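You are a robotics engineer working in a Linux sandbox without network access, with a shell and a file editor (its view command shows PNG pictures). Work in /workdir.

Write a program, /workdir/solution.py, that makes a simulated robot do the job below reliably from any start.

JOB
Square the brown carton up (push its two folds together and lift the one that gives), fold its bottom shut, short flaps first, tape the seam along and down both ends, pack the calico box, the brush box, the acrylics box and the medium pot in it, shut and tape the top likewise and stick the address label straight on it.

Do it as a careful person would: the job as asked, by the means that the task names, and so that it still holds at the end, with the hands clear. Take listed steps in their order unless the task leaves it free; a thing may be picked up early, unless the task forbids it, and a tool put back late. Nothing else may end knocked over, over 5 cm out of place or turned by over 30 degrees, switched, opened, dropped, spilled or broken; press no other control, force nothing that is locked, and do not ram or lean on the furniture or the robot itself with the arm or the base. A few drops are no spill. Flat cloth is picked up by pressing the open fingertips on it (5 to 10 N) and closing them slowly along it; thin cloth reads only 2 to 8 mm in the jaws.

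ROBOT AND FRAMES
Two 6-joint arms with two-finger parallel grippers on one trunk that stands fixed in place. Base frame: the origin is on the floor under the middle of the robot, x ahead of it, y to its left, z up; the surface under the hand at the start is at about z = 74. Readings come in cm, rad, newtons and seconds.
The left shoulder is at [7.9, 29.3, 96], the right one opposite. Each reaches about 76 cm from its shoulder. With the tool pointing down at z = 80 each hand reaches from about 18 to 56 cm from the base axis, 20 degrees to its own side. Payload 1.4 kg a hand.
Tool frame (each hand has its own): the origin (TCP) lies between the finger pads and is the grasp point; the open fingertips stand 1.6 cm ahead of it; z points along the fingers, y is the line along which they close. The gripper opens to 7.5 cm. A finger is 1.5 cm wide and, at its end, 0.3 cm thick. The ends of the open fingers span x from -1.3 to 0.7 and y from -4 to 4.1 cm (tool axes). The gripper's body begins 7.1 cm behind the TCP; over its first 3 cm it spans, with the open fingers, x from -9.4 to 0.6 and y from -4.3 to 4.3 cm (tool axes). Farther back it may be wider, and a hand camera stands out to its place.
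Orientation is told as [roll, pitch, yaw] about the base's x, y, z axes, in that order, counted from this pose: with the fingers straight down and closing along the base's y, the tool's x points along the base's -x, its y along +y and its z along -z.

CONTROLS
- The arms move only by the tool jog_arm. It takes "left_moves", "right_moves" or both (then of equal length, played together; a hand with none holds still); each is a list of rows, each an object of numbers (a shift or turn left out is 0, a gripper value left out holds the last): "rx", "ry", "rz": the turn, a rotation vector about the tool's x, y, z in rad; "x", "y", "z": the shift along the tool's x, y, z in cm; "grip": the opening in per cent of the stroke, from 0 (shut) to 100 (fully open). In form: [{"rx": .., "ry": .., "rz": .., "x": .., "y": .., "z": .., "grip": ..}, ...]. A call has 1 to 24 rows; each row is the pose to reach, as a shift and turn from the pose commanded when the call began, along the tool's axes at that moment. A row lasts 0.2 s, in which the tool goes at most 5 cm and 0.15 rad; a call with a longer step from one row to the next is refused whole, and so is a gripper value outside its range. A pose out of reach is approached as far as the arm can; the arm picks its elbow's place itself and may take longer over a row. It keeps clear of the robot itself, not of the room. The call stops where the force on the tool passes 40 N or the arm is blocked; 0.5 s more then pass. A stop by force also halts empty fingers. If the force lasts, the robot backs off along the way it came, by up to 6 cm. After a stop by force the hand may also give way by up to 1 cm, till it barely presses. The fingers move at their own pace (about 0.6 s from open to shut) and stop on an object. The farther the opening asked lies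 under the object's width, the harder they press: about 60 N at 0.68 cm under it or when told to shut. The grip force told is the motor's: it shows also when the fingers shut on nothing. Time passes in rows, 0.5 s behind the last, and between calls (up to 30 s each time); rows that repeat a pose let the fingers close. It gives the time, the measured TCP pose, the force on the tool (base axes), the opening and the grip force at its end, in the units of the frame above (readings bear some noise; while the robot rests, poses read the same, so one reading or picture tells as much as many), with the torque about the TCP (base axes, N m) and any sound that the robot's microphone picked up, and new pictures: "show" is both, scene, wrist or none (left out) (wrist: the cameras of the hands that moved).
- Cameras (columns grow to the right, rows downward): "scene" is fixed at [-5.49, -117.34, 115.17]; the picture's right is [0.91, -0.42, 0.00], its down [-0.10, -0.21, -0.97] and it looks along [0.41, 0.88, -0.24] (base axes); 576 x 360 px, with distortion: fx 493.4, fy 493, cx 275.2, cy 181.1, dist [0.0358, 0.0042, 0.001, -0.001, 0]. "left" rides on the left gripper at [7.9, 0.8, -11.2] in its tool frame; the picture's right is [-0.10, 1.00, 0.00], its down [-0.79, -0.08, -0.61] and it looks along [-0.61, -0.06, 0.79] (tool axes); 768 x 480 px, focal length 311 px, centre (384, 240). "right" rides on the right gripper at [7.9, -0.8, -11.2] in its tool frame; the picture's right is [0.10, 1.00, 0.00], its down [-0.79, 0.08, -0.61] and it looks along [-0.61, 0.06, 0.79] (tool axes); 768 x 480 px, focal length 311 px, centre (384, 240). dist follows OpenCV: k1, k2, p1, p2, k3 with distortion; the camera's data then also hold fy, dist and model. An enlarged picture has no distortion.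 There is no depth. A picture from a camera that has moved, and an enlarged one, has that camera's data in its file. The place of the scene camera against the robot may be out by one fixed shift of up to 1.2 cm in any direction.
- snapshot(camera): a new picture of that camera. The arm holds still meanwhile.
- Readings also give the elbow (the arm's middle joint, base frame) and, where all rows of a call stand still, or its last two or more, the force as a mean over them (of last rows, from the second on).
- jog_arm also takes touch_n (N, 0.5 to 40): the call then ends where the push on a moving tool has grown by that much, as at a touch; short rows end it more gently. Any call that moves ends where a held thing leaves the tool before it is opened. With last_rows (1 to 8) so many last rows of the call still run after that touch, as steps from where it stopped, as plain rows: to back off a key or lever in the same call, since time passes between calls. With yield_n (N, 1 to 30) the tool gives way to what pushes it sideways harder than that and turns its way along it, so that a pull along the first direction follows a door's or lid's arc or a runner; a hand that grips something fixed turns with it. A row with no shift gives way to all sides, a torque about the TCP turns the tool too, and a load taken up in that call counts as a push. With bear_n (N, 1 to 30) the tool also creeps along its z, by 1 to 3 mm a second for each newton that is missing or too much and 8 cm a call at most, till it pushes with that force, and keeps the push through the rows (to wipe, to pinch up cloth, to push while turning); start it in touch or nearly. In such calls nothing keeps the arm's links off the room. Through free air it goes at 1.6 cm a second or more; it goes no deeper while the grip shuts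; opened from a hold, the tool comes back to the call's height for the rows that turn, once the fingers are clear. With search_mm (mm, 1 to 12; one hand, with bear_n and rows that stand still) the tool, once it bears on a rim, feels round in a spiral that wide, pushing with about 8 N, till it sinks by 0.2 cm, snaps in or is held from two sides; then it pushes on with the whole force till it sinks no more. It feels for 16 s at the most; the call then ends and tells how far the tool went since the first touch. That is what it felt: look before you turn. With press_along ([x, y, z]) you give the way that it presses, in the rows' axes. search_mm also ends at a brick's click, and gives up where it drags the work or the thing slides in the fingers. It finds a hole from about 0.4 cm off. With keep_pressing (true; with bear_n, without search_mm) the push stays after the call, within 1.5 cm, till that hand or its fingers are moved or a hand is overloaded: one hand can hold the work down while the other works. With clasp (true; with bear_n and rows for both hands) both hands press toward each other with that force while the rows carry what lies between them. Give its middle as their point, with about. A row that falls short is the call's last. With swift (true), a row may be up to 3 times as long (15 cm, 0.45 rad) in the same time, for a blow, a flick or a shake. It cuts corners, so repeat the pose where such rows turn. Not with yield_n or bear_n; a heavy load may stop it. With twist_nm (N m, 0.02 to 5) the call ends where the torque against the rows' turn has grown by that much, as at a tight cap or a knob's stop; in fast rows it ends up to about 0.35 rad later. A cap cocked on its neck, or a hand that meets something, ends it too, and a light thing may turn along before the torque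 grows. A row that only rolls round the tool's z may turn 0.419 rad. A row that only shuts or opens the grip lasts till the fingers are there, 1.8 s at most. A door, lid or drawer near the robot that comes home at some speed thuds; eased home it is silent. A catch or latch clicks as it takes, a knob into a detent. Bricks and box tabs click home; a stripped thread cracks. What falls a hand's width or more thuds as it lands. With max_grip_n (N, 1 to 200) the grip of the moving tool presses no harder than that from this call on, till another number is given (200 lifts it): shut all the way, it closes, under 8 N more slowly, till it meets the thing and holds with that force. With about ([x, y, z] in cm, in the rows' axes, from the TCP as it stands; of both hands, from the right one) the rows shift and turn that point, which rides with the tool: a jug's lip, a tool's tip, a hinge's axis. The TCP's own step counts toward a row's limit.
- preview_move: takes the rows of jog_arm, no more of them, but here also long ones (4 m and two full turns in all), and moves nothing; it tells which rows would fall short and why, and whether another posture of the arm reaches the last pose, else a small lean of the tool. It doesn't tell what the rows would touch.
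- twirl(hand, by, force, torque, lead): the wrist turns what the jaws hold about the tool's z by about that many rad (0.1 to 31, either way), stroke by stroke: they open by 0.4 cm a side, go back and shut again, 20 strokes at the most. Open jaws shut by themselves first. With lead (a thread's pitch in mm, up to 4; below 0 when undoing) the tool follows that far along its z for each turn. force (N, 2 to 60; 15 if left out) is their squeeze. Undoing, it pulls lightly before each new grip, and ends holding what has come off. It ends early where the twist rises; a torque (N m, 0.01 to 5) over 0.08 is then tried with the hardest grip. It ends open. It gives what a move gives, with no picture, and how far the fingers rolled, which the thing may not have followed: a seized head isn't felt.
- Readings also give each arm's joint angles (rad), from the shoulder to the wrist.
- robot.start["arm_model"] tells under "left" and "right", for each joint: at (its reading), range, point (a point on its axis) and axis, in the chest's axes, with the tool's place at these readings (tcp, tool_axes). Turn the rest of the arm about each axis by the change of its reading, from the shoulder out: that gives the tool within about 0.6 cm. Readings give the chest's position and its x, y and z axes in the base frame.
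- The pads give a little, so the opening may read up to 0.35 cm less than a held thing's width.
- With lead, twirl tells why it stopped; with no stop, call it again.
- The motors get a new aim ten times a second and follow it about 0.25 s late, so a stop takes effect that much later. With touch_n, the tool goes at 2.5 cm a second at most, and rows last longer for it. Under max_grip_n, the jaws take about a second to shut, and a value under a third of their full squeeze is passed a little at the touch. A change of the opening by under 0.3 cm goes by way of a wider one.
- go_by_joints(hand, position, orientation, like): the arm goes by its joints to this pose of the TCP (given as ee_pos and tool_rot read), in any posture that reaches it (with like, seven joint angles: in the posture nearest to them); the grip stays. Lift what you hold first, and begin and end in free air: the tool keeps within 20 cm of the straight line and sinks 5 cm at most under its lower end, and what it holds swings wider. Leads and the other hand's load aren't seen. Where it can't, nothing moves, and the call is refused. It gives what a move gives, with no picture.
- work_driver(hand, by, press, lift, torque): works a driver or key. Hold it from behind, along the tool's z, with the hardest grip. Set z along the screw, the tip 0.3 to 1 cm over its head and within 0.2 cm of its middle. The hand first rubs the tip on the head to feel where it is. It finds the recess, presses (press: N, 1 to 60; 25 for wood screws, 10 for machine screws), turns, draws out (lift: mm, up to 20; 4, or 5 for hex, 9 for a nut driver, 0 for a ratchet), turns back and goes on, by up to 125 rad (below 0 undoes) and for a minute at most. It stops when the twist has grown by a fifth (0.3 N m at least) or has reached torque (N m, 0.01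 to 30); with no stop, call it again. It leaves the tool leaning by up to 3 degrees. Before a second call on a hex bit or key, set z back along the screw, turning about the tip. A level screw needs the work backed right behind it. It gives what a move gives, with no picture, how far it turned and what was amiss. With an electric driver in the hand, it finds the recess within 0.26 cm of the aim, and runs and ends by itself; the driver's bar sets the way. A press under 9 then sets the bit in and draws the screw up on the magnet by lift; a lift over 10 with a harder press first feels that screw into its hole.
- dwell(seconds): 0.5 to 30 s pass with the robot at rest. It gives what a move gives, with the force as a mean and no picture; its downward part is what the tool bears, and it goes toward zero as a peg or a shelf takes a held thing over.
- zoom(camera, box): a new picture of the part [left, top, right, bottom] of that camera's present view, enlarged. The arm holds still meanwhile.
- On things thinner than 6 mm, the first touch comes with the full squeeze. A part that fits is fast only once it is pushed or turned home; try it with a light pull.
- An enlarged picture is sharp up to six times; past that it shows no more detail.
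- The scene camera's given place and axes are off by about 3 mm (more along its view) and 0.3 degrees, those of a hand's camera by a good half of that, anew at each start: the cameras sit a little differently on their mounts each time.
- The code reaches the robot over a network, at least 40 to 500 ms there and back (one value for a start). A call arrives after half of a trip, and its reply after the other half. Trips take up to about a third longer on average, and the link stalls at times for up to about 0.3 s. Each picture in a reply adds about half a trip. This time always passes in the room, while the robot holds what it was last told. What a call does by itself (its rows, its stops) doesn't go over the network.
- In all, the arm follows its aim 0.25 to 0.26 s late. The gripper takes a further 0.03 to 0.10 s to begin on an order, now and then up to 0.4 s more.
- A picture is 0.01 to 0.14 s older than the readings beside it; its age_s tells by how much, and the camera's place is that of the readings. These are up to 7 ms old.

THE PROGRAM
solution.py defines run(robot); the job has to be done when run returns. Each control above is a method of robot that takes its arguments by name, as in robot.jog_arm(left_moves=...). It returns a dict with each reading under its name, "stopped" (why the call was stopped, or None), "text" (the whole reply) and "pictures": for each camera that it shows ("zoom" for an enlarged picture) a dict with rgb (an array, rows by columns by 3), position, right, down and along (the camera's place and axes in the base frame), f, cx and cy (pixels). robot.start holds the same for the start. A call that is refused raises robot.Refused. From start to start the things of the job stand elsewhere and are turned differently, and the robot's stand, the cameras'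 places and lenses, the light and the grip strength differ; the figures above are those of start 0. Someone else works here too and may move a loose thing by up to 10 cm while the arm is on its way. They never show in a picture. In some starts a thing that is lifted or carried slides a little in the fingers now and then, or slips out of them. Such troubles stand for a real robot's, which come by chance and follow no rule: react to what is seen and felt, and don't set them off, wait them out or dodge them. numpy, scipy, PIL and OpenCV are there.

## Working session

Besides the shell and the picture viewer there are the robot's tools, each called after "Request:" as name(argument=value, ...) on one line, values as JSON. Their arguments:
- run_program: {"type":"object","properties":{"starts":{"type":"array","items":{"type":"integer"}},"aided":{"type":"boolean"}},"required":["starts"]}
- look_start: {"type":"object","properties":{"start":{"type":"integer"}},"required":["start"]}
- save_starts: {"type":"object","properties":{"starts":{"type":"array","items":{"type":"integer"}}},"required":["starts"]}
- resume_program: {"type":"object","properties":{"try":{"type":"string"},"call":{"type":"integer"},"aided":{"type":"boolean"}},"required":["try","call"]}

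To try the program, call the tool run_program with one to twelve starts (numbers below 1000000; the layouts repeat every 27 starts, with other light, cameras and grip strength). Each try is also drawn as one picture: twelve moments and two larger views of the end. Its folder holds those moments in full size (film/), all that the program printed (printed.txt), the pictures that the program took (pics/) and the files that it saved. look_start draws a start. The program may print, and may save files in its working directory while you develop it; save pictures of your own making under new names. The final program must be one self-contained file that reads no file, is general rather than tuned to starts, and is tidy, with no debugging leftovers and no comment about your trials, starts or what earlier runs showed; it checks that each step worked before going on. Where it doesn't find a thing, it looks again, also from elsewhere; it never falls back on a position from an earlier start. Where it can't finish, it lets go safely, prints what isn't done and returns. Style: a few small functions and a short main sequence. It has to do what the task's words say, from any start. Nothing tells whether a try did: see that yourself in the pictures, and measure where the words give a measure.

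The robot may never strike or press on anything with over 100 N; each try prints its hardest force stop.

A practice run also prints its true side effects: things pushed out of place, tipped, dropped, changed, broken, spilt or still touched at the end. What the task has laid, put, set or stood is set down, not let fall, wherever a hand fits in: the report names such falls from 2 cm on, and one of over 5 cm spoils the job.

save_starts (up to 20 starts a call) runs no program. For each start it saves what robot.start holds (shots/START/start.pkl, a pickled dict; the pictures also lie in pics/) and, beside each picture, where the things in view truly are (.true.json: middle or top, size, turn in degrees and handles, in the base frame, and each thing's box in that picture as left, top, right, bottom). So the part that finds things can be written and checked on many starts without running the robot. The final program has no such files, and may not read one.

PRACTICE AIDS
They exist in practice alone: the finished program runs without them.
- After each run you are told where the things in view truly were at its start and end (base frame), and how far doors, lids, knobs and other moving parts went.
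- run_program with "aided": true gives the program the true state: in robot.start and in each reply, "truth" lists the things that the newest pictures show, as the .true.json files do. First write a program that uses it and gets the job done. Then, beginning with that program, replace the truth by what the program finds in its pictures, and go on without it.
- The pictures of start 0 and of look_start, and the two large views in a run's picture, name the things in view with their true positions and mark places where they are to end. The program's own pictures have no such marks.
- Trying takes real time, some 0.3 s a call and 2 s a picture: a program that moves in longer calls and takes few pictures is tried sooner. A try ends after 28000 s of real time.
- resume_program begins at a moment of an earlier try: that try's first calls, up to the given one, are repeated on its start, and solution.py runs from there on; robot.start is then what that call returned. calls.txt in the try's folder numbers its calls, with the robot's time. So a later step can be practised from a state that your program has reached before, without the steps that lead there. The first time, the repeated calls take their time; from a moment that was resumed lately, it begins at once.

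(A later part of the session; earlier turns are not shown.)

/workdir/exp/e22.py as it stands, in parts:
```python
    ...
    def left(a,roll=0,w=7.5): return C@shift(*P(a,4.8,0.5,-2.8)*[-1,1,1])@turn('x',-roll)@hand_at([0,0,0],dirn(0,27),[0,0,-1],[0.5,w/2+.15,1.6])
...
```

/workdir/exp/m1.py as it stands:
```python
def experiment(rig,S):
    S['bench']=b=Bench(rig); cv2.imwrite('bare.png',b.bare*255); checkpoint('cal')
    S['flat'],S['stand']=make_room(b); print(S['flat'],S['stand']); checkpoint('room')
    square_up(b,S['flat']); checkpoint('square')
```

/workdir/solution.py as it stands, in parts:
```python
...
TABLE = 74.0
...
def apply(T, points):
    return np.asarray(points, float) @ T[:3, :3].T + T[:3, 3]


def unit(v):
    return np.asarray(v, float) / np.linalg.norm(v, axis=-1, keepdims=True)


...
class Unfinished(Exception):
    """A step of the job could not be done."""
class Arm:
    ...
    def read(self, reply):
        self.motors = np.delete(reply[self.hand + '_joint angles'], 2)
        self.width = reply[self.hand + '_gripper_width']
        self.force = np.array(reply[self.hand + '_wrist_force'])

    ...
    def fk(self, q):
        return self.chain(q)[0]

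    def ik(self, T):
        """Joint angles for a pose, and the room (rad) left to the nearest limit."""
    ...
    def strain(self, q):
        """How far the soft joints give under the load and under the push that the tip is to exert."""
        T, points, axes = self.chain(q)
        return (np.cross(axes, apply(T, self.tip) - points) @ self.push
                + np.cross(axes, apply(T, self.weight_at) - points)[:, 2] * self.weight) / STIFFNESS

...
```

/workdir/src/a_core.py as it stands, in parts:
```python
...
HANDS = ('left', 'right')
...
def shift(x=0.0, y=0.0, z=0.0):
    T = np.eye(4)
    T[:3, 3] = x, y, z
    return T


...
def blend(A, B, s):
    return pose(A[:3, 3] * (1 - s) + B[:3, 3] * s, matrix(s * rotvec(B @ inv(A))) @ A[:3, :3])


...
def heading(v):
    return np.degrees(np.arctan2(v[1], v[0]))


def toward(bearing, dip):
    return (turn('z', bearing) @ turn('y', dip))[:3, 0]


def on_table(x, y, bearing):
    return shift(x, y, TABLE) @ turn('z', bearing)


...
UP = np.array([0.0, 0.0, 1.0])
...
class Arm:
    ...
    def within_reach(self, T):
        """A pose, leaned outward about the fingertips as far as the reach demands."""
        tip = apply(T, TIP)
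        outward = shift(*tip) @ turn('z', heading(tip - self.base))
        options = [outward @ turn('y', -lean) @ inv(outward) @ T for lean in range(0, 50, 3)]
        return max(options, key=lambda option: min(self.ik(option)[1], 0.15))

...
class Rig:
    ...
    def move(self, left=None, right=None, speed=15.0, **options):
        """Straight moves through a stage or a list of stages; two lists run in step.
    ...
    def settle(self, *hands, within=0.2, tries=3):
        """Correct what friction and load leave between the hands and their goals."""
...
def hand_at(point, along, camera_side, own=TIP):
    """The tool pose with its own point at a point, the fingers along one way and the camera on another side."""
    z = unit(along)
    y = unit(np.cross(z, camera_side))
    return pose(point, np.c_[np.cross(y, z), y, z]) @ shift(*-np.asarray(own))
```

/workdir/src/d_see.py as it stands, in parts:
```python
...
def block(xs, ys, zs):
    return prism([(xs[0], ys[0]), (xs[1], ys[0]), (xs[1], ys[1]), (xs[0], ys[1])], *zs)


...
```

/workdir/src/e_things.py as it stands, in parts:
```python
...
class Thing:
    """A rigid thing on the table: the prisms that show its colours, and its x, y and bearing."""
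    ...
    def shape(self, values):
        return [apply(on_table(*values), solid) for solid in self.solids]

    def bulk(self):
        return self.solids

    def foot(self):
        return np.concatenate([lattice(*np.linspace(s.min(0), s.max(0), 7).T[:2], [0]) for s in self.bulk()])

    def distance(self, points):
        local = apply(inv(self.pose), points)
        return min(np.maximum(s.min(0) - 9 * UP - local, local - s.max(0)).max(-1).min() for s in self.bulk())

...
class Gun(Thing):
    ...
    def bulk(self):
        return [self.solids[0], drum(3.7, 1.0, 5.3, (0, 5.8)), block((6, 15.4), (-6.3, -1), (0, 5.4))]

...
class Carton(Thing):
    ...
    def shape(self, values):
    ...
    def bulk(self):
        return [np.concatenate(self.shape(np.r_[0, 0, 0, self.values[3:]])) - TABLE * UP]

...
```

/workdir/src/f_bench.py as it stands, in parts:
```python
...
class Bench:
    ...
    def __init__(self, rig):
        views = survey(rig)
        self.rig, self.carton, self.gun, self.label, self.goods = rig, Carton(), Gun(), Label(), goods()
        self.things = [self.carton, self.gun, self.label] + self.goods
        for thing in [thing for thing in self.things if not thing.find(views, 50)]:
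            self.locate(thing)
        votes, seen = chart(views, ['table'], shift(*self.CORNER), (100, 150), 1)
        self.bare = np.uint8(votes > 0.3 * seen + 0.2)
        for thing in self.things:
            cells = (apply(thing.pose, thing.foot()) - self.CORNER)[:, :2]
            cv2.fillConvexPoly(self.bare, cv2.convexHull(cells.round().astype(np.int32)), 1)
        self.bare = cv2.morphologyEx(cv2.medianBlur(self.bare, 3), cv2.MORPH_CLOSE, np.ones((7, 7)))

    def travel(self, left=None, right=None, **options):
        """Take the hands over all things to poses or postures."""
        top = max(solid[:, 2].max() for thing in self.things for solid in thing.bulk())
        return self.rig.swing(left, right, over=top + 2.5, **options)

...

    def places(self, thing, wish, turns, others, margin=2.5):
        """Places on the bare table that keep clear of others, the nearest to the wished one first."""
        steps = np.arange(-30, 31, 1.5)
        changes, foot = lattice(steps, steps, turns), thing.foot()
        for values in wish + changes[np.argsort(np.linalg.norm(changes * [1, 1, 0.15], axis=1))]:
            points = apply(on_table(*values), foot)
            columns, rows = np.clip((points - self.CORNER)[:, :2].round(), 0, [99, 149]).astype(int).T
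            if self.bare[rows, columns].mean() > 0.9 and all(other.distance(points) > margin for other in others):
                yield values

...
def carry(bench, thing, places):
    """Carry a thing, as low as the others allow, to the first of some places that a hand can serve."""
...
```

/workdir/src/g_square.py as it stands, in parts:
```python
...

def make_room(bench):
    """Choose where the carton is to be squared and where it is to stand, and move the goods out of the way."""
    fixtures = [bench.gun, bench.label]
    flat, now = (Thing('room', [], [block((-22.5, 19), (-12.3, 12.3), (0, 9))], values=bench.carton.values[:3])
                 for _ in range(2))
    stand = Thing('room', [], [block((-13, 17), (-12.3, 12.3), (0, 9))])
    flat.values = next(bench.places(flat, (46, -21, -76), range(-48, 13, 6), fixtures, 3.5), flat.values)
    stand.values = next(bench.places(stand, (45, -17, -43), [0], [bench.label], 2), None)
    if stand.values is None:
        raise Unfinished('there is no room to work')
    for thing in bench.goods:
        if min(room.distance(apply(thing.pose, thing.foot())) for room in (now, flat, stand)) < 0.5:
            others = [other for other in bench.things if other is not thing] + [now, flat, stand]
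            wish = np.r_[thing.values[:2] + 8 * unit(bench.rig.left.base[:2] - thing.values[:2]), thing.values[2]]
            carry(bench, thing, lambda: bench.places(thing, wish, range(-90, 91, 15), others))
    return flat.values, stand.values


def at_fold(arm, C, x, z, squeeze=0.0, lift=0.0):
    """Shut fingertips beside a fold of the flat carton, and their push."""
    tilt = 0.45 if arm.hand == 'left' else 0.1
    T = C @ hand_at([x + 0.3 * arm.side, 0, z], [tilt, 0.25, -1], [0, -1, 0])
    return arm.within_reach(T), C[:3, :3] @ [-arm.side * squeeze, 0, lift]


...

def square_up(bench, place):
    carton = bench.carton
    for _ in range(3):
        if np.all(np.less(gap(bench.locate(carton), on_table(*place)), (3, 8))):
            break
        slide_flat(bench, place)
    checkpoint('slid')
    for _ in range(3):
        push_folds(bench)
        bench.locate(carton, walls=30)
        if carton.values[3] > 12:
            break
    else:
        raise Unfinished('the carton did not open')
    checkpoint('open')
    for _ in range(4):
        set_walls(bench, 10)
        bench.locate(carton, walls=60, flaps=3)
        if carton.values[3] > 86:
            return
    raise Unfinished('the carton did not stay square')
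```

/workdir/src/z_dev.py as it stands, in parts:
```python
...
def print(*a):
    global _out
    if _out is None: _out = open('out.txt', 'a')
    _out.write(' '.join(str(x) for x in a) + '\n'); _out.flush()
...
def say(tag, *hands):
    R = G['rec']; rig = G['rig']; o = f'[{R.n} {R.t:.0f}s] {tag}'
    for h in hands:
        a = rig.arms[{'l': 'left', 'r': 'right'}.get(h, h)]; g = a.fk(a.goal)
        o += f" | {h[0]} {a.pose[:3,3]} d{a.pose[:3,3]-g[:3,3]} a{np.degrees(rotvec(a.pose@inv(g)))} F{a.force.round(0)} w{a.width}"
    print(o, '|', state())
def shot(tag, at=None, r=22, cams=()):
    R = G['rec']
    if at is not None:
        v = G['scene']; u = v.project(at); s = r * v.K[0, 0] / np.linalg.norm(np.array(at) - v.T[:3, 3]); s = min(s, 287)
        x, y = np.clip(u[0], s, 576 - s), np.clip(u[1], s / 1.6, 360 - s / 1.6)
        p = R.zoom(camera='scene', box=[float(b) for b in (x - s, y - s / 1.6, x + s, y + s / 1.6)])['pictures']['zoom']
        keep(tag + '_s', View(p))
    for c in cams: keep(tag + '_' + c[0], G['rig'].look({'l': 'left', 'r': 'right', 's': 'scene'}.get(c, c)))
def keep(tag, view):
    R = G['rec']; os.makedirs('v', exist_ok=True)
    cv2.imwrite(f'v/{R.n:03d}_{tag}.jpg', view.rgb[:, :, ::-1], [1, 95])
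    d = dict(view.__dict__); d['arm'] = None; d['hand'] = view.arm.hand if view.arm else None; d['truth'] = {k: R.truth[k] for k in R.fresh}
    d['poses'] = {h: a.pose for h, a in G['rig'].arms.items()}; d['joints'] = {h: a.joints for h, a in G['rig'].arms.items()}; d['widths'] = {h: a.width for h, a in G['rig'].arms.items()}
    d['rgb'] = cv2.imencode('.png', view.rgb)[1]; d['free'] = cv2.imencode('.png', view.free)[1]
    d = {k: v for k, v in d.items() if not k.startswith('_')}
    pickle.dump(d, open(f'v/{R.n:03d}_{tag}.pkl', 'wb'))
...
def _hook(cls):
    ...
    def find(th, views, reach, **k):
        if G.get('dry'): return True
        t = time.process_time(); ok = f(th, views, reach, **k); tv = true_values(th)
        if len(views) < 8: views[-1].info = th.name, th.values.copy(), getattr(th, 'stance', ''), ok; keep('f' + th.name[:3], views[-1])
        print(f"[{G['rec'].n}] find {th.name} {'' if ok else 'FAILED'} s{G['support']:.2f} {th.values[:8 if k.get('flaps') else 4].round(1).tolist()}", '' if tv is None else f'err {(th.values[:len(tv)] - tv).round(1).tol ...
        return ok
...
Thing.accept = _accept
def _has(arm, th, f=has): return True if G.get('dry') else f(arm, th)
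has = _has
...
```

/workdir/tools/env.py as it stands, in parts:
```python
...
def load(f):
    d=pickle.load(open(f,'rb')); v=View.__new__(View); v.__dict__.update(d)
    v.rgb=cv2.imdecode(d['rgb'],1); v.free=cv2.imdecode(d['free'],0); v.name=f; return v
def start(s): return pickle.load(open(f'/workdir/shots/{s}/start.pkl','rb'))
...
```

View /workdir/tmp/a.png

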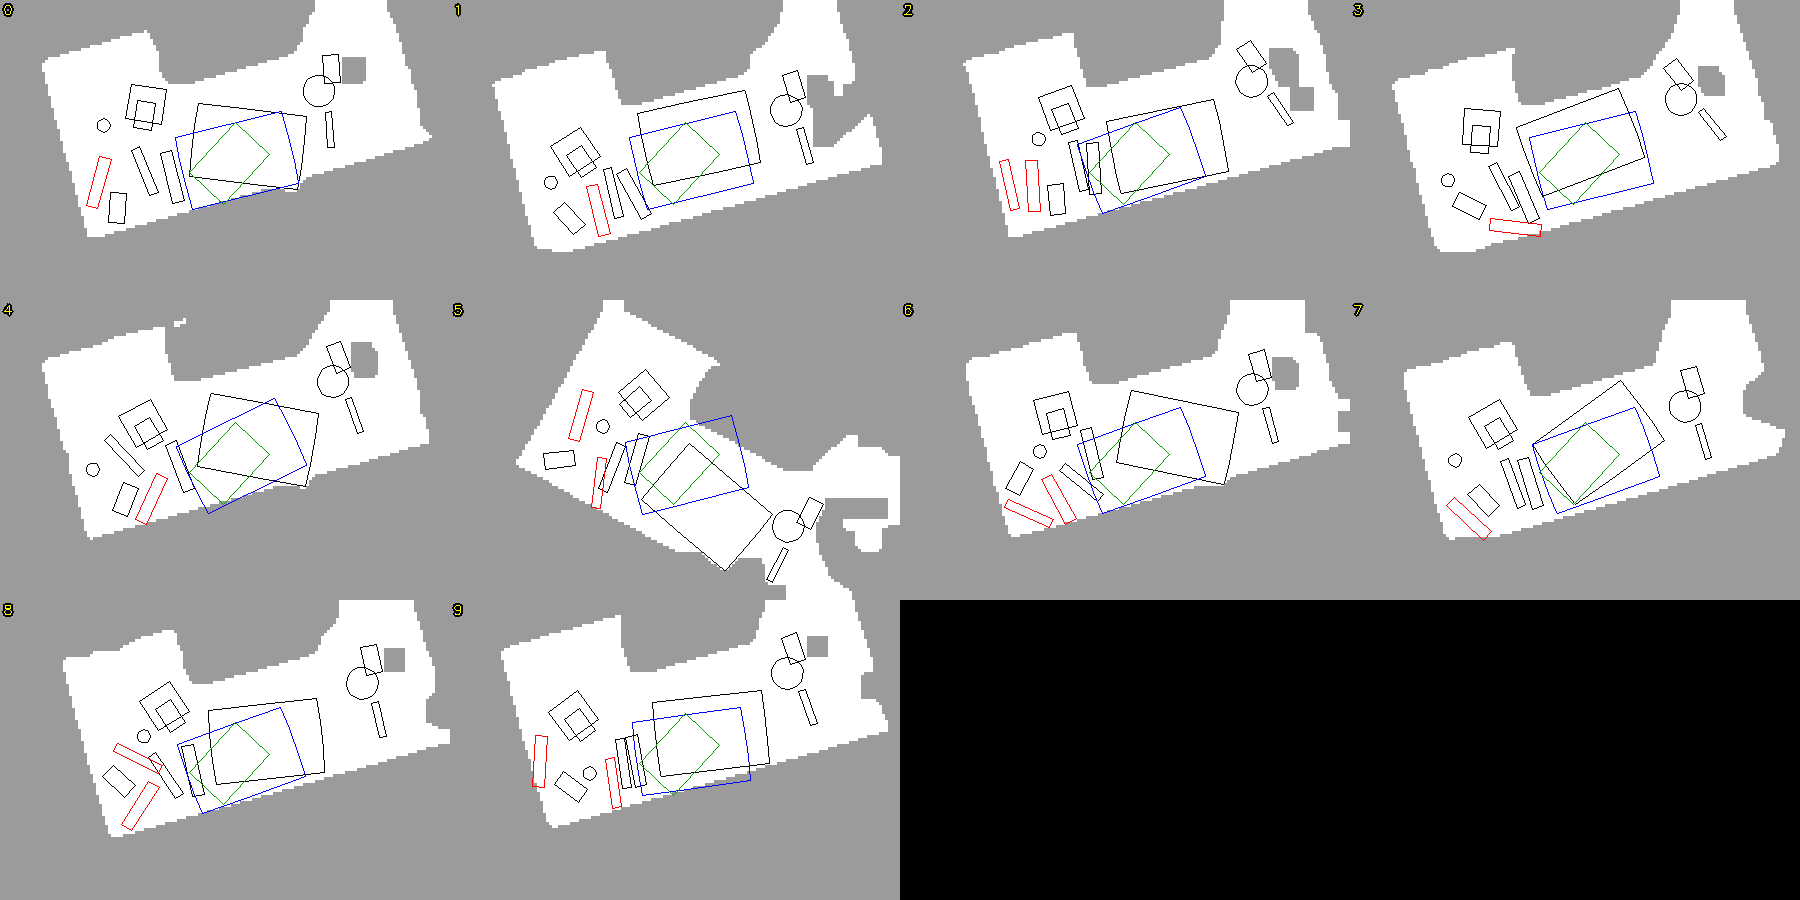

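```bash
cd /workdir && python3 - <<'E'
def sub(p,*pairs):
    s=open(p).read()
    for a,b in zip(pairs[::2],pairs[1::2]):
        assert s.count(a)==1,(p,a,s.count(a)); s=s.replace(a,b)
    open(p,'w').write(s)
open('tools/sub.py','w').write('''def sub(p,*pairs):
    p='/workdir/'+p; s=open(p).read()
    for a,b in zip(pairs[::2],pairs[1::2]):
        if isinstance(a,tuple): i=s.index(a[0]); j=s.index(a[1],i) if a[1] else len(s); s=s[:i]+b+s[j:]; continue
        assert s.count(a)==1,(p,a,s.count(a)); s=s.replace(a,b)
    open(p,'w').write(s)
''')
sub('src/e_things.py',"        return [np.concatenate(self.shape(np.r_[0, 0, 0, self.values[3:]])) - TABLE * UP]",
'''        length, width = np.abs(7.5 * toward(self.values[3], 0)[:2]) + (11.35, 0.35)
        if self.stance == 'lying':
            return [block((-length, length), (-12.3, 12.3), (0, 2 * width))]
        flaps = 7.5 * np.cos(np.radians(self.values[4:8])).max()
        return [block((-length, length), (-width, width), (0, self.rim + max(flaps, 0.35)))]''')
sub('src/f_bench.py',"self.bare[rows, columns].mean() > 0.9","self.bare[rows, columns].all()","margin=2.5","margin=1.5",
"        self.bare = cv2.morphologyEx(cv2.medianBlur(self.bare, 3), cv2.MORPH_CLOSE, np.ones((7, 7)))",
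"        self.bare = cv2.erode(cv2.dilate(cv2.medianBlur(self.bare, 3), np.ones((13, 13))), np.ones((15, 15)))")
sub('src/g_square.py',("def make_room","def at_fold("),'''def space(xs, ys, values=(0, 0, 0)):
    return Thing('space', [], [block(xs, ys, (0, 9))], values=values)


def make_room(bench):
    """Choose where the carton is to be squared and where it is to stand, and move the goods out of the way."""
    fixtures = [bench.label, bench.gun]
    flat = next(bench.places(space((-25, 19), (-7, 14)), (47.5, -24.5, -76), range(-48, 13, 6), fixtures), None)
    stand = next(bench.places(space((-9, 16), (-8, 12)), (45, -17, -43), [0], [bench.label]), None)
    if flat is None or stand is None:
        raise Unfinished('there is no room to work')
    kept = [space((-22.5, 19), (-12.3, 12.3), values) for values in (flat, bench.carton.values[:3])]
    kept.append(space((-13, 17), (-12.3, 12.3), stand))
    for thing in bench.goods:
        if min(room.distance(apply(thing.pose, thing.foot())) for room in kept) < 0.3:
            others = kept + [other for other in bench.things if other is not thing]
            wish = np.r_[thing.values[:2] + 8 * unit(bench.rig.left.base[:2] - thing.values[:2]), thing.values[2]]
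            carry(bench, thing, lambda: bench.places(thing, wish, range(-90, 91, 15), others))
    return flat, stand


''')
E
cat > tools/dry.py <<'E'
# dry run of solution.py with an ideal robot from saved survey views: python3 tools/dry.py [run dirs]
import sys,pickle,os,glob,re
os.environ['OPENBLAS_NUM_THREADS']='1'
import numpy as np,cv2
dirs=[os.path.abspath(d if '/' in d else sorted(glob.glob(f'/workdir/runs/*_start{d}/v/*_sv15.pkl'))[-1].split('/v/')[0]) for d in sys.argv[1:] or ['0']]
os.makedirs('/workdir/tmp/dry',exist_ok=True);os.chdir('/workdir/tmp/dry')
for d in dirs:
    open('out.txt','w').close()
    g={'__name__':'sol'};exec(compile(open('/workdir/solution.py').read(),'/workdir/solution.py','exec'),g)
    c=dict(g)
    for f in('body','clash'): exec(open(f'/workdir/tools/{f}.py').read(),c)
    G=g['G']; G['dry']=True; resumed=g['RESUME'] and len(sys.argv)==1
    ck=pickle.load(open(sorted(glob.glob(g['RESUME']))[0] if resumed else d+'/ck_cal.pkl','rb'))
    if not resumed: g['RESUME']=None
    def survey(rig):
        V=[]
        for f in sorted(glob.glob(d+'/v/*_sv*.pkl')):
            e=pickle.load(open(f,'rb')); v=g['View'].__new__(g['View']); v.__dict__.update(e); v.rgb=cv2.imdecode(e['rgb'],1); v.free=cv2.imdecode(e['free'],0); v.grey=rig.arms[v.hand].grey; V.append(v)
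        for h,a in rig.arms.items(): a.__dict__.update(ck['arms'][h])
        return V
    g['survey']=survey; g['checkpoint']=lambda n:g['print']('--',n); g['keep']=g['shot']=lambda *a,**k:None
    _b={}
    def env():
        b=G['S'].get('bench'); B={}
        for th in b.things if b else []:
            if th.name=='carton':
                for i,s in enumerate(th.shape(th.values)): B[f'carton{i}']=(c['Cvx'](s),np.eye(4))
            else:
                for i,s in enumerate(th.bulk()):
                    k=th.name[:5]+str(i)
                    if k not in _b: _b[k]=c['Cvx'](s if k=='addre0' else np.r_[s,s*[1,1,0]])
                    B[k]=(_b[k],th.pose)
        return B
    class Fake:
        class Refused(Exception): pass
        def __init__(s):
            s.start=dict(ck['start']);s.start.pop('truth',None);s.a={h:g['Arm'](h,s.start) for h in g['HANDS']};s.q={h:ck['arms'][h]['sent'] for h in s.a};s.w={h:ck['arms'][h]['width'] for h in s.a};s.t=0
        def jog_arm(s,**k):
            r=dict(s.start,text='',stopped=None); Q={}; arms=G['rig'].arms
            for h,a in s.a.items():
                T=a.fk(s.q[h]);worst=9;A=arms[h];Q[h]=[]; w0=s.w[h]
                for m in k.get(h+'_moves',[]):
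                    s.q[h],room=a.ik(T@g['pose']([m['x'],m['y'],m['z']],g['matrix']([m['rx'],m['ry'],m['rz']])));s.w[h]=m.get('grip',s.w[h]/.075)*.075
                lag=A.lead*g['FRICTION']/(g['FRICTION']+g['PLAY'])+A.strain(A.goal)
                r[h+'_joint angles']=list(np.insert(s.q[h]-lag-A.bias,2,0));r[h+'_gripper_width']=s.w[h]
            s.t+=.2*max(len(k.get(h+'_moves',[])) for h in s.a)+.8; r['time']=s.t
            return r
        def snapshot(s,camera): return dict(pictures=ck['start']['pictures'])
        def zoom(s,camera,box): return dict(pictures={'zoom':ck['start']['pictures']['scene']})
        def dwell(s,seconds): s.t+=seconds; return s.jog_arm()
    rj=g['Rig'].run_joints
    def run_joints(rig,paths,grips=None,**k):
        import inspect
        E=env(); W={}; n=max(map(len,paths.values())); o=[]
        for h,p in paths.items():
            q=np.array([s[0] for s in p])-rig.arms[h].offset; x=np.maximum(g['LIMITS'][:,0]-q,q-g['LIMITS'][:,1]).max(0)
            if x.max()>0.005: o.append(f'limit {h} J{x.argmax()+1} {x.max():.2f}')
        for i in sorted(set(list(range(1,n,2))+[n-1])):
            B={}
            for h,a in rig.arms.items():
                w=np.atleast_1d((grips or {}).get(h,a.width)); w=np.interp(i/max(n-1,1),np.linspace(0,1,len(w)),w)
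                B[h]=c['arm_bodies'](a,paths[h][i][0] if h in paths else a.goal,max(w,2*(a.weight>0)),G.get('held') if h=='right' and a.weight else None)
            D={'LR':(c['nearest'](B['left'],B['right']),2.5)}
            for h in paths:
                D[h[0]+'E']=c['nearest'](B[h],{k:v for k,v in E.items() if not(k.startswith('tape') and rig.arms[h].weight) and not(k.startswith('carton') and inspect.stack()[1][3]=='move')},('tipA','tipB','groller')),0.6
                D[h[0]+'T']=c['lowest'](B[h],('tipA','tipB','groll','groller','gplate','ghandle')),0.8; D[h[0]+'K']=c['nearest'](B[h],c['TRUNK'],('upper',)),2.5
            for key,(dd,lim) in D.items():
                if dd[0]<lim and (key not in W or dd<W[key][0]): W[key]=dd,i
        o+=[f'{key} {dd[0]:.1f} {dd[1]}-{dd[2]} @{i+1}/{n}' for key,(dd,i) in W.items()]
        if o: g['print']('  ','>'.join(f'{f[3]}' for f in inspect.stack()[1:5][::-1] if f[3] not in('run','experiment')),G['rec'].n,'; '.join(o))
        return rj(rig,paths,grips,**k)
    g['Rig'].run_joints=run_joints
    g['run'](Fake())
    print('## dry',d[-10:] if not resumed else 'resume')
    for l in open('out.txt').read().split('\n'):
        if l and not l.startswith('['): print(l[:220])
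E
sed -i 's/inspect.stack()\[1\]\[3\]==.move.)}/moving)}/; s/E=env(); W={};/E=env(); W={}; moving=inspect.stack()[1][3]=="move";/' tools/dry.py
python3 - <<'E'
exec(open('/workdir/tools/sub.py').read())
sub('src/z_dev.py',"if G.get('dry'): return True\n","if G.get('dry') and len(views) < 8: return True\n","def _has(","""def _survey(rig, f=survey):
    V = f(rig)
    for i, v in enumerate(V): keep(f'sv{i:02d}', v)
    return V
survey = _survey
def _has(""")
E
./mk exp/m1.py; python3 tools/dry.py 0 21 19
```

```text
05:46:16
## dry 059_start0
-- cal
-- room
-- slid
-- open
   square_up>set_walls>move 25 LR 1.5 body-cam @29/29
   square_up>set_walls>move 28 LR 1.9 body-cam @2/17
-- square
end 33 calls 93 s real 8 cpu 9
## dry 59_start21
-- cal
-- room
-- slid
-- open
   square_up>set_walls>travel>swing 28 LR -0.2 j5-upper @10/12; lK 1.1 elbow-beam @12/12; rE 0.1 j5-tape 0 @12/12; rT -0.6 cam-table @12/12
periment(rig, G['S'])
    ~~~~~~~~~~^^^^^^^^^^^^^
  File "/workdir/solution.py", line 1214, in experiment
    square_up(b,S['flat']); checkpoint('square')
    ~~~~~~~~~^^^^^^^^^^^^^
  File "/workdir/solution.py", line 1052, in square_up
    set_walls(bench, 10)
    ~~~~~~~~~^^^^^^^^^^^
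  File "/workdir/solution.py", line 1028, in set_walls
    rig.move([pin(-9.3, 2.5), pin(-9.3, 1), (pin(-9.3, 1), -12 * UP)], speed=8); say('pin','l')
    ~~~~~~~~^^^^^^^^^^^^^^^^^^^^^^^^^^^^^^^^^^^^^^^^^^^^^^^^^^^^^^^^^^^^^^^^^^^
  File "/workdir/solution.py", line 320, in move
    raise Unfinished(f'the {hand} hand cannot reach {B[:3, 3].round()}')
sol.Unfinished: the left hand cannot reach [ 39. -24.  76.]
end 30 calls 77 s real 7 cpu 16
## dry 59_start19
-- cal
-- room
   square_up>slide_flat>travel>swing 18 rK -2.8 cam-beam @13/13
   square_up>slide_flat>at_folds>move 19 rK -3.3 cam-beam @6/9
   square_up>slide_flat>at_folds>move 20 rK -2.5 cam-beam @2/19
-- slid
-- open
   square_up>set_walls>travel>swing 36 lK -1.1 motor-beam @11/11; rE -0.3 body-tape 1 @11/11
   square_up>set_walls>move 37 lK 0.5 j4-beam @2/11
   square_up>set_walls>move 38 LR 1.5 body-cam @29/29
   square_up>set_walls>move 41 LR 1.9 body-cam @2/17
   square_up>set_walls>move 42 lK -0.9 motor-beam @12/12
   locate>visit>travel>swing 43 lK 1.2 body-beam @2/12
-- square
end 46 calls 125 s real 10 cpu 26Traceback (most recent call last):
  File "<stdin>", line 22, in <module>
  File "<stdin>", line 4, in sub
TypeError: count() argument 1 must be str, not tuple
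```

```bash
cd /workdir && python3 - <<'E'
exec(open('/workdir/tools/sub.py').read())
sub('src/g_square.py',("def make_room","def at_fold("),'''def space(xs, ys, values=(0, 0, 0)):
    return Thing('space', [], [block(xs, ys, (0, 9))], values=values)


def make_room(bench):
    """Choose where the carton is to be squared and where it is to stand, and move the goods out of the way."""
    fixtures = [bench.label, bench.gun]
    flat = next(bench.places(space((-25, 19), (-7, 14)), (47.5, -24.5, -76), range(-48, 13, 6), fixtures), None)
    stand = next(bench.places(space((-9, 16), (-8, 12)), (45, -17, -43), [0], [bench.label]), None)
    if flat is None or stand is None:
        raise Unfinished('there is no room to work')
    kept = [space((-22.5, 19), (-12.3, 12.3), values) for values in (flat, bench.carton.values[:3])]
    kept.append(space((-13, 17), (-12.3, 12.3), stand))
    for thing in bench.goods:
        if min(room.distance(apply(thing.pose, thing.foot())) for room in kept) < 0.3:
            others = kept + [other for other in bench.things if other is not thing]
            wish = np.r_[thing.values[:2] + 8 * unit(bench.rig.left.base[:2] - thing.values[:2]), thing.values[2]]
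            carry(bench, thing, lambda: bench.places(thing, wish, range(-90, 91, 15), others))
    return flat, stand


''')
E
./mk exp/m1.py; python3 tools/t_plan.py & python3 tools/dry.py 0 21 19; wait
```

```text
05:47:08
## dry 059_start0
-- cal
-- room
   square_up>slide_flat>at_folds>move 12 lE 0.6 body-addre1 @4/9
-- slid
-- open
   square_up>set_walls>travel>swing 29 lK 1.9 j4-beam @10/10; rE -0.5 finA-tape 0 @10/10; rT 0.5 cam-table @10/10
   square_up>set_walls>move 31 rE -0.5 finB-tape 0 @2/29; LR 1.5 body-cam @29/29
   square_up>set_walls>move 34 LR 1.9 body-cam @2/17
   square_up>set_walls>move 35 LR 2.4 j5-upper @12/12; lK 1.8 motor-beam @12/12
   locate>visit>travel>swing 36 LR 1.7 j5-upper @2/12; lK 2.4 elbow-trunk @2/12
-- square
end 39 calls 115 s real 8 cpu 8
## dry 59_start21
-- cal
-- room
-- slid
-- open
   square_up>set_walls>travel>swing 37 LR -1.2 j5-upper @10/11; lK 1.6 motor-beam @10/11; rE -0.1 j5-tape 0 @11/11; rT -0.7 cam-table @11/11
   square_up>set_walls>move 38 LR 1.3 j5-upper @2/11
^^^^^^^
  File "/workdir/solution.py", line 1217, in experiment
    square_up(b,S['flat']); checkpoint('square')
    ~~~~~~~~~^^^^^^^^^^^^^
  File "/workdir/solution.py", line 1055, in square_up
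    set_walls(bench, 10)
    ~~~~~~~~~^^^^^^^^^^^
  File "/workdir/solution.py", line 1032, in set_walls
    rig.move(right=[wall(a) for a in np.linspace(angle - 20, 145, 14)], speed=8); say('over','l','r'); shot('over',apply(B,[0,0,6]),28)
    ~~~~~~~~^^^^^^^^^^^^^^^^^^^^^^^^^^^^^^^^^^^^^^^^^^^^^^^^^^^^^^^^^^^^^^^^^^^^
  File "/workdir/solution.py", line 320, in move
    raise Unfinished(f'the {hand} hand cannot reach {B[:3, 3].round()}')
sol.Unfinished: the right hand cannot reach [ 49. -43.  77.]
end 39 calls 97 s real 7 cpu 15
## dry 59_start19
-- cal
-- room
   square_up>slide_flat>travel>swing 18 rK -2.8 cam-beam @13/13
   square_up>slide_flat>at_folds>move 19 rK -3.3 cam-beam @6/9
   square_up>slide_flat>at_folds>move 20 rK -2.6 cam-beam @2/17
-- slid
-- open
   square_up>set_walls>travel>swing 36 lK -0.9 motor-beam @12/12; rE -1.2 body-tape 1 @12/12
   square_up>set_walls>move 37 lK 0.4 j4-beam @2/11
   square_up>set_walls>move 38 rE -0.2 body-tape 1 @2/29; rK 1.5 cam-beam @2/29; LR 1.5 body-cam @29/29
   square_up>set_walls>move 41 LR 1.9 body-cam @2/17
   square_up>set_walls>move 42 lK -0.6 motor-beam @12/12
   locate>visit>travel>swing 43 lK 0.7 body-beam @2/12
-- square
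end 46 calls 125 s real 9 cpu 24
0 3.6s cal right -0 lean 0 0.8s;  [ 47.5 -24.5 -76. ] [ 46.5 -15.5 -43. ]
1 3.7s cal right -0 lean 0 0.4s;  [ 47.5 -24.5 -76. ] [ 45. -17. -43.]
10 3.7s cal left 4 lean 20 0.6s; bru left 2 lean 0 0.2s;  [ 47.5 -24.5 -70. ] [ 45. -17. -43.]
14 3.9s cal right -5 lean 0 0.6s;  [ 47.5 -24.5 -76. ] [ 45. -17. -43.]
17 3.7s cal right -0 lean 0 0.2s;  [ 47.5 -24.5 -82. ] [ 46.5 -15.5 -43. ]
19 4.0s cal left -1 lean 20 0.2s; bru left -1 lean 10 1.5s;  [  38.5  -18.5 -106. ] [ 42. -14. -43.]
21 4.0s cal right -0 lean 0 0.3s; bru left 0 lean 0 0.5s;  [ 47.5 -24.5 -70. ] [ 45. -17. -43.]
26 3.6s cal left -1 lean 20 1.1s;  [ 47.5 -24.5 -82. ] [ 45. -17. -43.]
4 3.8s cal right -0 lean 0 0.2s;  [ 47.5 -24.5 -70. ] [ 45. -17. -43.]
6 3.4s cal left -6 lean 20 0.9s; bru left -0 lean 0 0.2s;  [ 47.5 -23.  -76. ] [ 49.5 -17.  -43. ]
```

```bash
cd /workdir && python3 - <<'E'
exec(open('/workdir/tools/sub.py').read())
sub('src/g_square.py',"(47.5, -24.5, -76), range(-48, 13, 6)","(47.5, -23.5, -78), range(-48, 1, 6)",("def at_fold(","def square_up("),'''def at_fold(arm, C, point, squeeze=0.0, lift=0.0, tilt=0.0):
    """Shut fingertips beside a point of the lying carton, and their push."""
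    along = [tilt + 0.18 - 0.1 * arm.side, 0.25, -1]
    T = C @ shift(0.3 * arm.side) @ hand_at(point, along, [0, -1, 0])
    return arm.within_reach(T), C[:3, :3] @ [-arm.side * squeeze, 0, lift]


def at_folds(rig, *stages):
    """Both hands' ways through stages of (carton's pose, distance from its fold, height, squeeze, lift)."""
    return [[at_fold(arm, C, [arm.side * (18.5 + off), -1, z], *push) for C, off, z, *push in stages]
            for arm in rig.arms.values()]


def touch_folds(bench):
    rig, C = bench.rig, bench.carton.pose
    bench.travel(*(way[0][0] for way in at_folds(rig, (C, 1.5, 2.5))), grips=dict(left=0, right=0), hold=2)
    rig.settle(*HANDS, tries=1)
    rig.move(*at_folds(rig, (C, 1.5, 0.3, 0, -1), (C, 0, 0.3, 0, -1), (C, 0, 0.3, 6, -1)), speed=6); say('folds','l','r')


def slide_flat(bench, place):
    """Slide the flat carton between the fingertips to a place."""
    rig, C, goal = bench.rig, bench.carton.pose, on_table(*place)
    touch_folds(bench)
    rig.move(*at_folds(rig, *((blend(C, goal, s), 0, 0.3, 6, -1) for s in np.linspace(0, 1, 5))), speed=6); say('slid','l','r')
    bench.carton.values[:3] = place
    rig.move(*at_folds(rig, (goal, 0, 0.3), (goal, 1, 1), (goal, 1.5, 3)), speed=6)


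def right_fold(angle, y):
    """Where the right fold is, from the middle of the lower wall, when the walls stand at an angle."""
    return np.array([11, y, 0.3]) + 15 * toward(0, -angle)


def push_folds(bench):
    """Push the two folds together, and lift the right one as it gives."""
    rig, B = bench.rig, bench.carton.pose @ shift(-7.5)

    def follow(*steps):
        stop, push = [], []
        for angle, force in steps:
            fold = right_fold(angle, -1)
            stop.append(at_fold(rig.left, B, [-11, -1, 0.3], 0.6 * force, -12, max(angle - 45, 0) / 120))
            squeeze, _, down = force * unit(fold - [-11, -1, 0.3])
            push.append(at_fold(rig.right, B, fold - 0.55 * UP, squeeze, -down))
        return rig.move(stop, push, speed=6)
    touch_folds(bench)
    follow((2, 6), (2, 20)); say('20N','l','r')
    follow((2, 24), (6, 24)); say('6','l','r')
    follow((12, 23), (20, 20)); say('20','l','r'); shot('20',apply(B,[4,0,6]),28)
    follow((30, 16), (45, 11)); say('45','l','r')
    follow((60, 8), (75, 6), (85, 5), (95, 5)); say('95','l','r'); shot('95',apply(B,[4,0,6]),28)
    follow((80, 4), (60, 3), (40, 0)); say('back','l','r')
    rig.move([at_fold(rig.left, B, [-11 - z / 2, -1, 0.3 + z]) for z in (0, 4)],
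             [at_fold(rig.right, B, [x, -1, 9]) for x in (25, 27)])
    bench.carton.values[:4] = *apply(B, [5.8, 0, 0])[:2], heading(B[:3, 0]), 40


def set_walls(bench, seconds):
    """Pin the carton down by a flap and hold its walls far past square, so that they spring back to square."""
    rig, carton = bench.rig, bench.carton
    angle = carton.values[3]
    B = carton.pose @ shift(-7.5 * np.cos(np.radians(angle)))

    def pin(y, z, press=0):
        return B @ hand_at([-1.5, y, z], [0.55, 0.7, -0.8], [-1, 0, 0]), -press * UP

    def wall(a, off=0.5):
        return at_fold(rig.right, B, right_fold(a, -3) - 2.5 * toward(0, -max(a, 90)) + [off, 0, 0], tilt=-a / 300)
    bench.travel(pin(-14.5, 2)[0], wall(angle, 2.5)[0], grips=dict(left=0, right=0))
    rig.move([pin(-10, 1.8), pin(-10, 0.8), pin(-10, 0.8, 12)], speed=8); say('pin','l')
    rig.move(right=[wall(a) for a in np.linspace(angle, 145, 12)], speed=8); say('over','l','r'); shot('over',apply(B,[0,0,6]),28)
    rig.robot.dwell(seconds=seconds)
    rig.move(right=[wall(a) for a in np.linspace(145, 70, 8)] + [wall(70, 2)], speed=10); say('back','l','r')
    rig.move([pin(-10, 0.8), pin(-10.5, 2.5), pin(-14.5, 3)], speed=8)
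    carton.values[:4] = *B[:2, 3], carton.values[2], 90


''')
E
./mk exp/m1.py; python3 tools/dry.py 0 21 6 26
```

```text
05:48:48
## dry 059_start0
-- cal
-- room
-- slid
-- open
-- square
end 37 calls 108 s real 10 cpu 10
## dry 59_start21
-- cal
-- room
-- slid
-- open
   square_up>set_walls>travel>swing 36 LR 1.6 j5-upper @8/10; lK 1.7 motor-beam @10/10
   square_up>set_walls>move 42 LR 2.2 j5-upper @11/11; lK 2.0 motor-beam @11/11
   locate>visit>travel>swing 43 LR 1.1 j5-upper @2/10
-- square
end 45 calls 127 s real 9 cpu 18
## dry 059_start6
-- cal
-- room
-- slid
-- open
-- square
end 45 calls 122 s real 10 cpu 28
## dry 59_start26
-- cal
-- room
-- slid
-- open
-- square
end 37 calls 107 s real 9 cpu 37
```

Request:
run_program(starts=[0,21], aided=true)

```text
start 0: the program ran to its end; ended at 195 s after 86 calls; force stops 1, the hardest at 40 N; side effects: none; picture: runs/060_start0/film.png
truly, at the start (base frame, cm): brown carton middle [52.0, -15.9, 74.2], turned -97.0 degrees; calico box middle [40.8, 2.0, 75.8], turned 14.0 degrees; brown carton inside top [47.8, -15.3, 81.8], turned -97.0 degrees; brush box middle [42.7, 11.3, 75.0], turned 22.0 degrees; acrylics box middle [30.5, 20.4, 75.7], turned 176.0 degrees; medium pot middle [58.1, 25.1, 75.9], turned -75.0 degrees; address label middle [61.5, 11.3, 81.5], turned -99.0 degrees; brown carton front bottom flap middle [43.4, -14.8, 74.2], turned to 0.0 degrees (shut 90.0, open 0.0); brown carton back bottom flap middle [41.5, -29.6, 75.1], turned to 0.0 degrees (shut 90.0, open 0.0); brown carton left bottom flap middle [44.3, -11.3, 74.8], turned to 0.0 degrees (shut 90.0, open 0.0); brown carton right bottom flap middle [41.5, -33.2, 74.4], turned to -0.0 degrees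 (shut 90.0, open 0.0); brown carton back wall middle [50.1, -30.7, 75.1], turned to 178.0 degrees (shut 90.0, open 0.0); brown carton left wall middle [52.5, -12.4, 74.8], turned to 2.0 degrees (shut 90.0, open 0.0); brown carton right wall middle [49.7, -34.2, 74.4], turned to 2.0 degrees (shut 90.0, open 0.0); brown carton front top flap middle [60.6, -17.0, 74.2], turned to 0.0 degrees (shut 90.0, open 0.0); brown carton back top flap middle [58.7, -31.8, 75.1], turned to 0.0 degrees (shut 90.0, open 0.0)
truly, at the end (base frame, cm): brown carton middle [46.2, 11.6, 74.2], turned -90.0 degrees; calico box middle [43.8, 19.4, 76.8], turned 6.0 degrees; brown carton inside top [42.0, 11.6, 81.8], turned -90.0 degrees; brush box middle [42.9, 28.0, 75.0], turned 13.0 degrees; acrylics box middle [29.2, 24.8, 75.7], turned -135.0 degrees; medium pot middle [58.2, 26.7, 75.9], turned -75.0 degrees; address label middle [61.6, 11.3, 81.9], turned -99.0 degrees; brown carton front bottom flap middle [37.5, 11.6, 74.2], turned to 0.2 degrees (shut 90.0, open 0.0); brown carton left bottom flap middle [37.9, 15.1, 74.8], turned to 0.1 degrees (shut 90.0, open 0.0); brown carton back bottom flap middle [37.5, -3.4, 75.1], turned to 0.3 degrees (shut 90.0, open 0.0); brown carton left wall middle [46.2, 15.1, 74.8], turned to 2.0 degrees (shut 90.0, open 0.0); brown carton back wall middle [46.1, -3.4, 75.1], turned to 178.0 degrees (shut 90.0, open 0.0); brown carton right bottom flap middle [37.9, -6.9, 74.4], turned to 0.1 degrees (shut 90.0, open 0.0); brown carton right wall middle [46.1, -6.9, 74.4], turned to 2.0 degrees (shut 90.0, open 0.0); brown carton left top flap middle [54.4, 15.1, 74.8], turned to -0.0 degrees (shut 90.0, open 0.0); brown carton front top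 flap middle [54.8, 11.6, 74.2], turned to 0.1 degrees (shut 90.0, open 0.0)
truly, parts that move: brown carton front bottom flap turns from 90 (shut) to 0 (open) degrees: 0 at the start, 0 to 0.3 on the way, 0.2 at the end; brown carton back bottom flap turns from 90 (shut) to 0 (open) degrees: 0 at the start, 0 to 0.3 on the way, 0.3 at the end; brown carton left bottom flap turns from 90 (shut) to 0 (open) degrees: 0 at the start, 0 to 0.1 on the way, 0.1 at the end; brown carton right bottom flap turns from 90 (shut) to 0 (open) degrees: -0 at the start, -0 to 0.3 on the way, 0.1 at the end; brown carton back wall turns from 90 (shut) to 0 (open) degrees: 178 at the start, 178 to 178 on the way, 178 at the end; brown carton left wall turns from 90 (shut) to 0 (open) degrees: 2 at the start, 2 to 2.1 on the way, 2 at the end; brown carton right wall turns from 90 (shut) to 0 (open) degrees: 2 at the start, 2 to 2 on the way, 2 at the end; brown carton front top flap turns from 90 (shut) to 0 (open) degrees: 0 at the start, 0 to 0.1 on the way, 0.1 at the end

start 21: the program ran to its end; ended at 48 s after 23 calls; force stops 0; side effects: none; picture: runs/060_start21/film.png
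truly, at the start (base frame, cm): brown carton middle [55.7, -25.7, 74.2], turned -101.0 degrees; calico box middle [48.5, -4.5, 75.8], turned 14.0 degrees; brown carton inside top [51.6, -24.9, 81.8], turned -101.0 degrees; brush box middle [38.9, -0.8, 75.0], turned 51.0 degrees; acrylics box middle [40.0, 19.8, 75.7], turned 151.0 degrees; medium pot middle [49.1, 13.1, 75.9], turned 107.0 degrees; address label middle [58.5, 6.9, 81.5], turned -76.0 degrees; used flat brush middle [25.1, 47.0, 84.6], turned -45.0 degrees; used round brush middle [24.1, 46.7, 84.1], turned -45.0 degrees; used filbert brush middle [25.2, 48.2, 83.6], turned -45.0 degrees; brown brush pot middle [23.3, 48.8, 80.2], turned -45.0 degrees; brown carton front bottom flap middle [47.2, -24.0, 74.2], turned to 0.0 degrees (shut 90.0, open 0.0); brown carton left bottom flap middle [48.3, -20.6, 74.8], turned to 0.0 degrees (shut 90.0, open 0.0); brown carton back bottom flap middle [44.3, -38.7, 75.1], turned to 0.0 degrees (shut 90.0, open 0.0); brown carton right bottom flap middle [44.0, -42.2, 74.4], turned to -0.0 degrees (shut 90.0, open 0.0); brown carton left wall middle [56.4, -22.2, 74.8], turned to 2.0 degrees (shut 90.0, open 0.0)
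truly, at the end (base frame, cm): brown carton middle [55.7, -25.7, 74.2], turned -101.0 degrees; calico box middle [48.5, -4.5, 75.8], turned 14.0 degrees; brown carton inside top [51.6, -24.9, 81.8], turned -101.0 degrees; brush box middle [38.9, -0.8, 75.0], turned 51.0 degrees; acrylics box middle [40.0, 19.8, 75.7], turned 151.0 degrees; medium pot middle [49.1, 13.1, 75.9], turned 107.0 degrees; address label middle [58.5, 6.9, 81.5], turned -76.0 degrees; brown carton left bottom flap middle [48.3, -20.6, 74.8], turned to 0.0 degrees (shut 90.0, open 0.0); label feeder middle [62.1, 7.8, 77.7], turned -76.0 degrees; brown carton front bottom flap middle [47.2, -24.0, 74.2], turned to 0.0 degrees (shut 90.0, open 0.0); brown carton left wall middle [56.4, -22.2, 74.8], turned to 2.0 degrees (shut 90.0, open 0.0); brown carton left top flap middle [64.5, -23.8, 74.8], turned to 0.0 degrees (shut 90.0, open 0.0); used round brush middle [24.1, 46.7, 84.1], turned -45.0 degrees; used flat brush middle [25.1, 47.0, 84.6], turned -45.0 degrees; brown carton front top flap middle [64.2, -27.3, 74.2], turned to 0.0 degrees (shut 90.0, open 0.0); used filbert brush middle [25.2, 48.2, 83.6], turned -45.0 degrees
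truly, parts that move: brown carton front bottom flap turns from 90 (shut) to 0 (open) degrees: 0 at the start, 0 to 0 on the way, 0 at the end; brown carton left bottom flap turns from 90 (shut) to 0 (open) degrees: 0 at the start, 0 to 0 on the way, 0 at the end; brown carton back bottom flap turns from 90 (shut) to 0 (open) degrees: 0 at the start, 0 to 0 on the way, 0 at the end; brown carton right bottom flap turns from 90 (shut) to 0 (open) degrees: -0 at the start, -0 to -0 on the way, -0 at the end; brown carton left wall turns from 90 (shut) to 0 (open) degrees: 2 at the start, 2 to 2 on the way, 2 at the end; brown carton back wall turns from 90 (shut) to 0 (open) degrees: 178 at the start, 178 to 178 on the way, 178 at the end; brown carton right wall turns from 90 (shut) to 0 (open) degrees: 2 at the start, 2 to 2 on the way, 2 at the end; brown carton back top flap turns from 90 (shut) to 0 (open) degrees: 0 at the start, 0 to 0 on the way, 0 at the end
```

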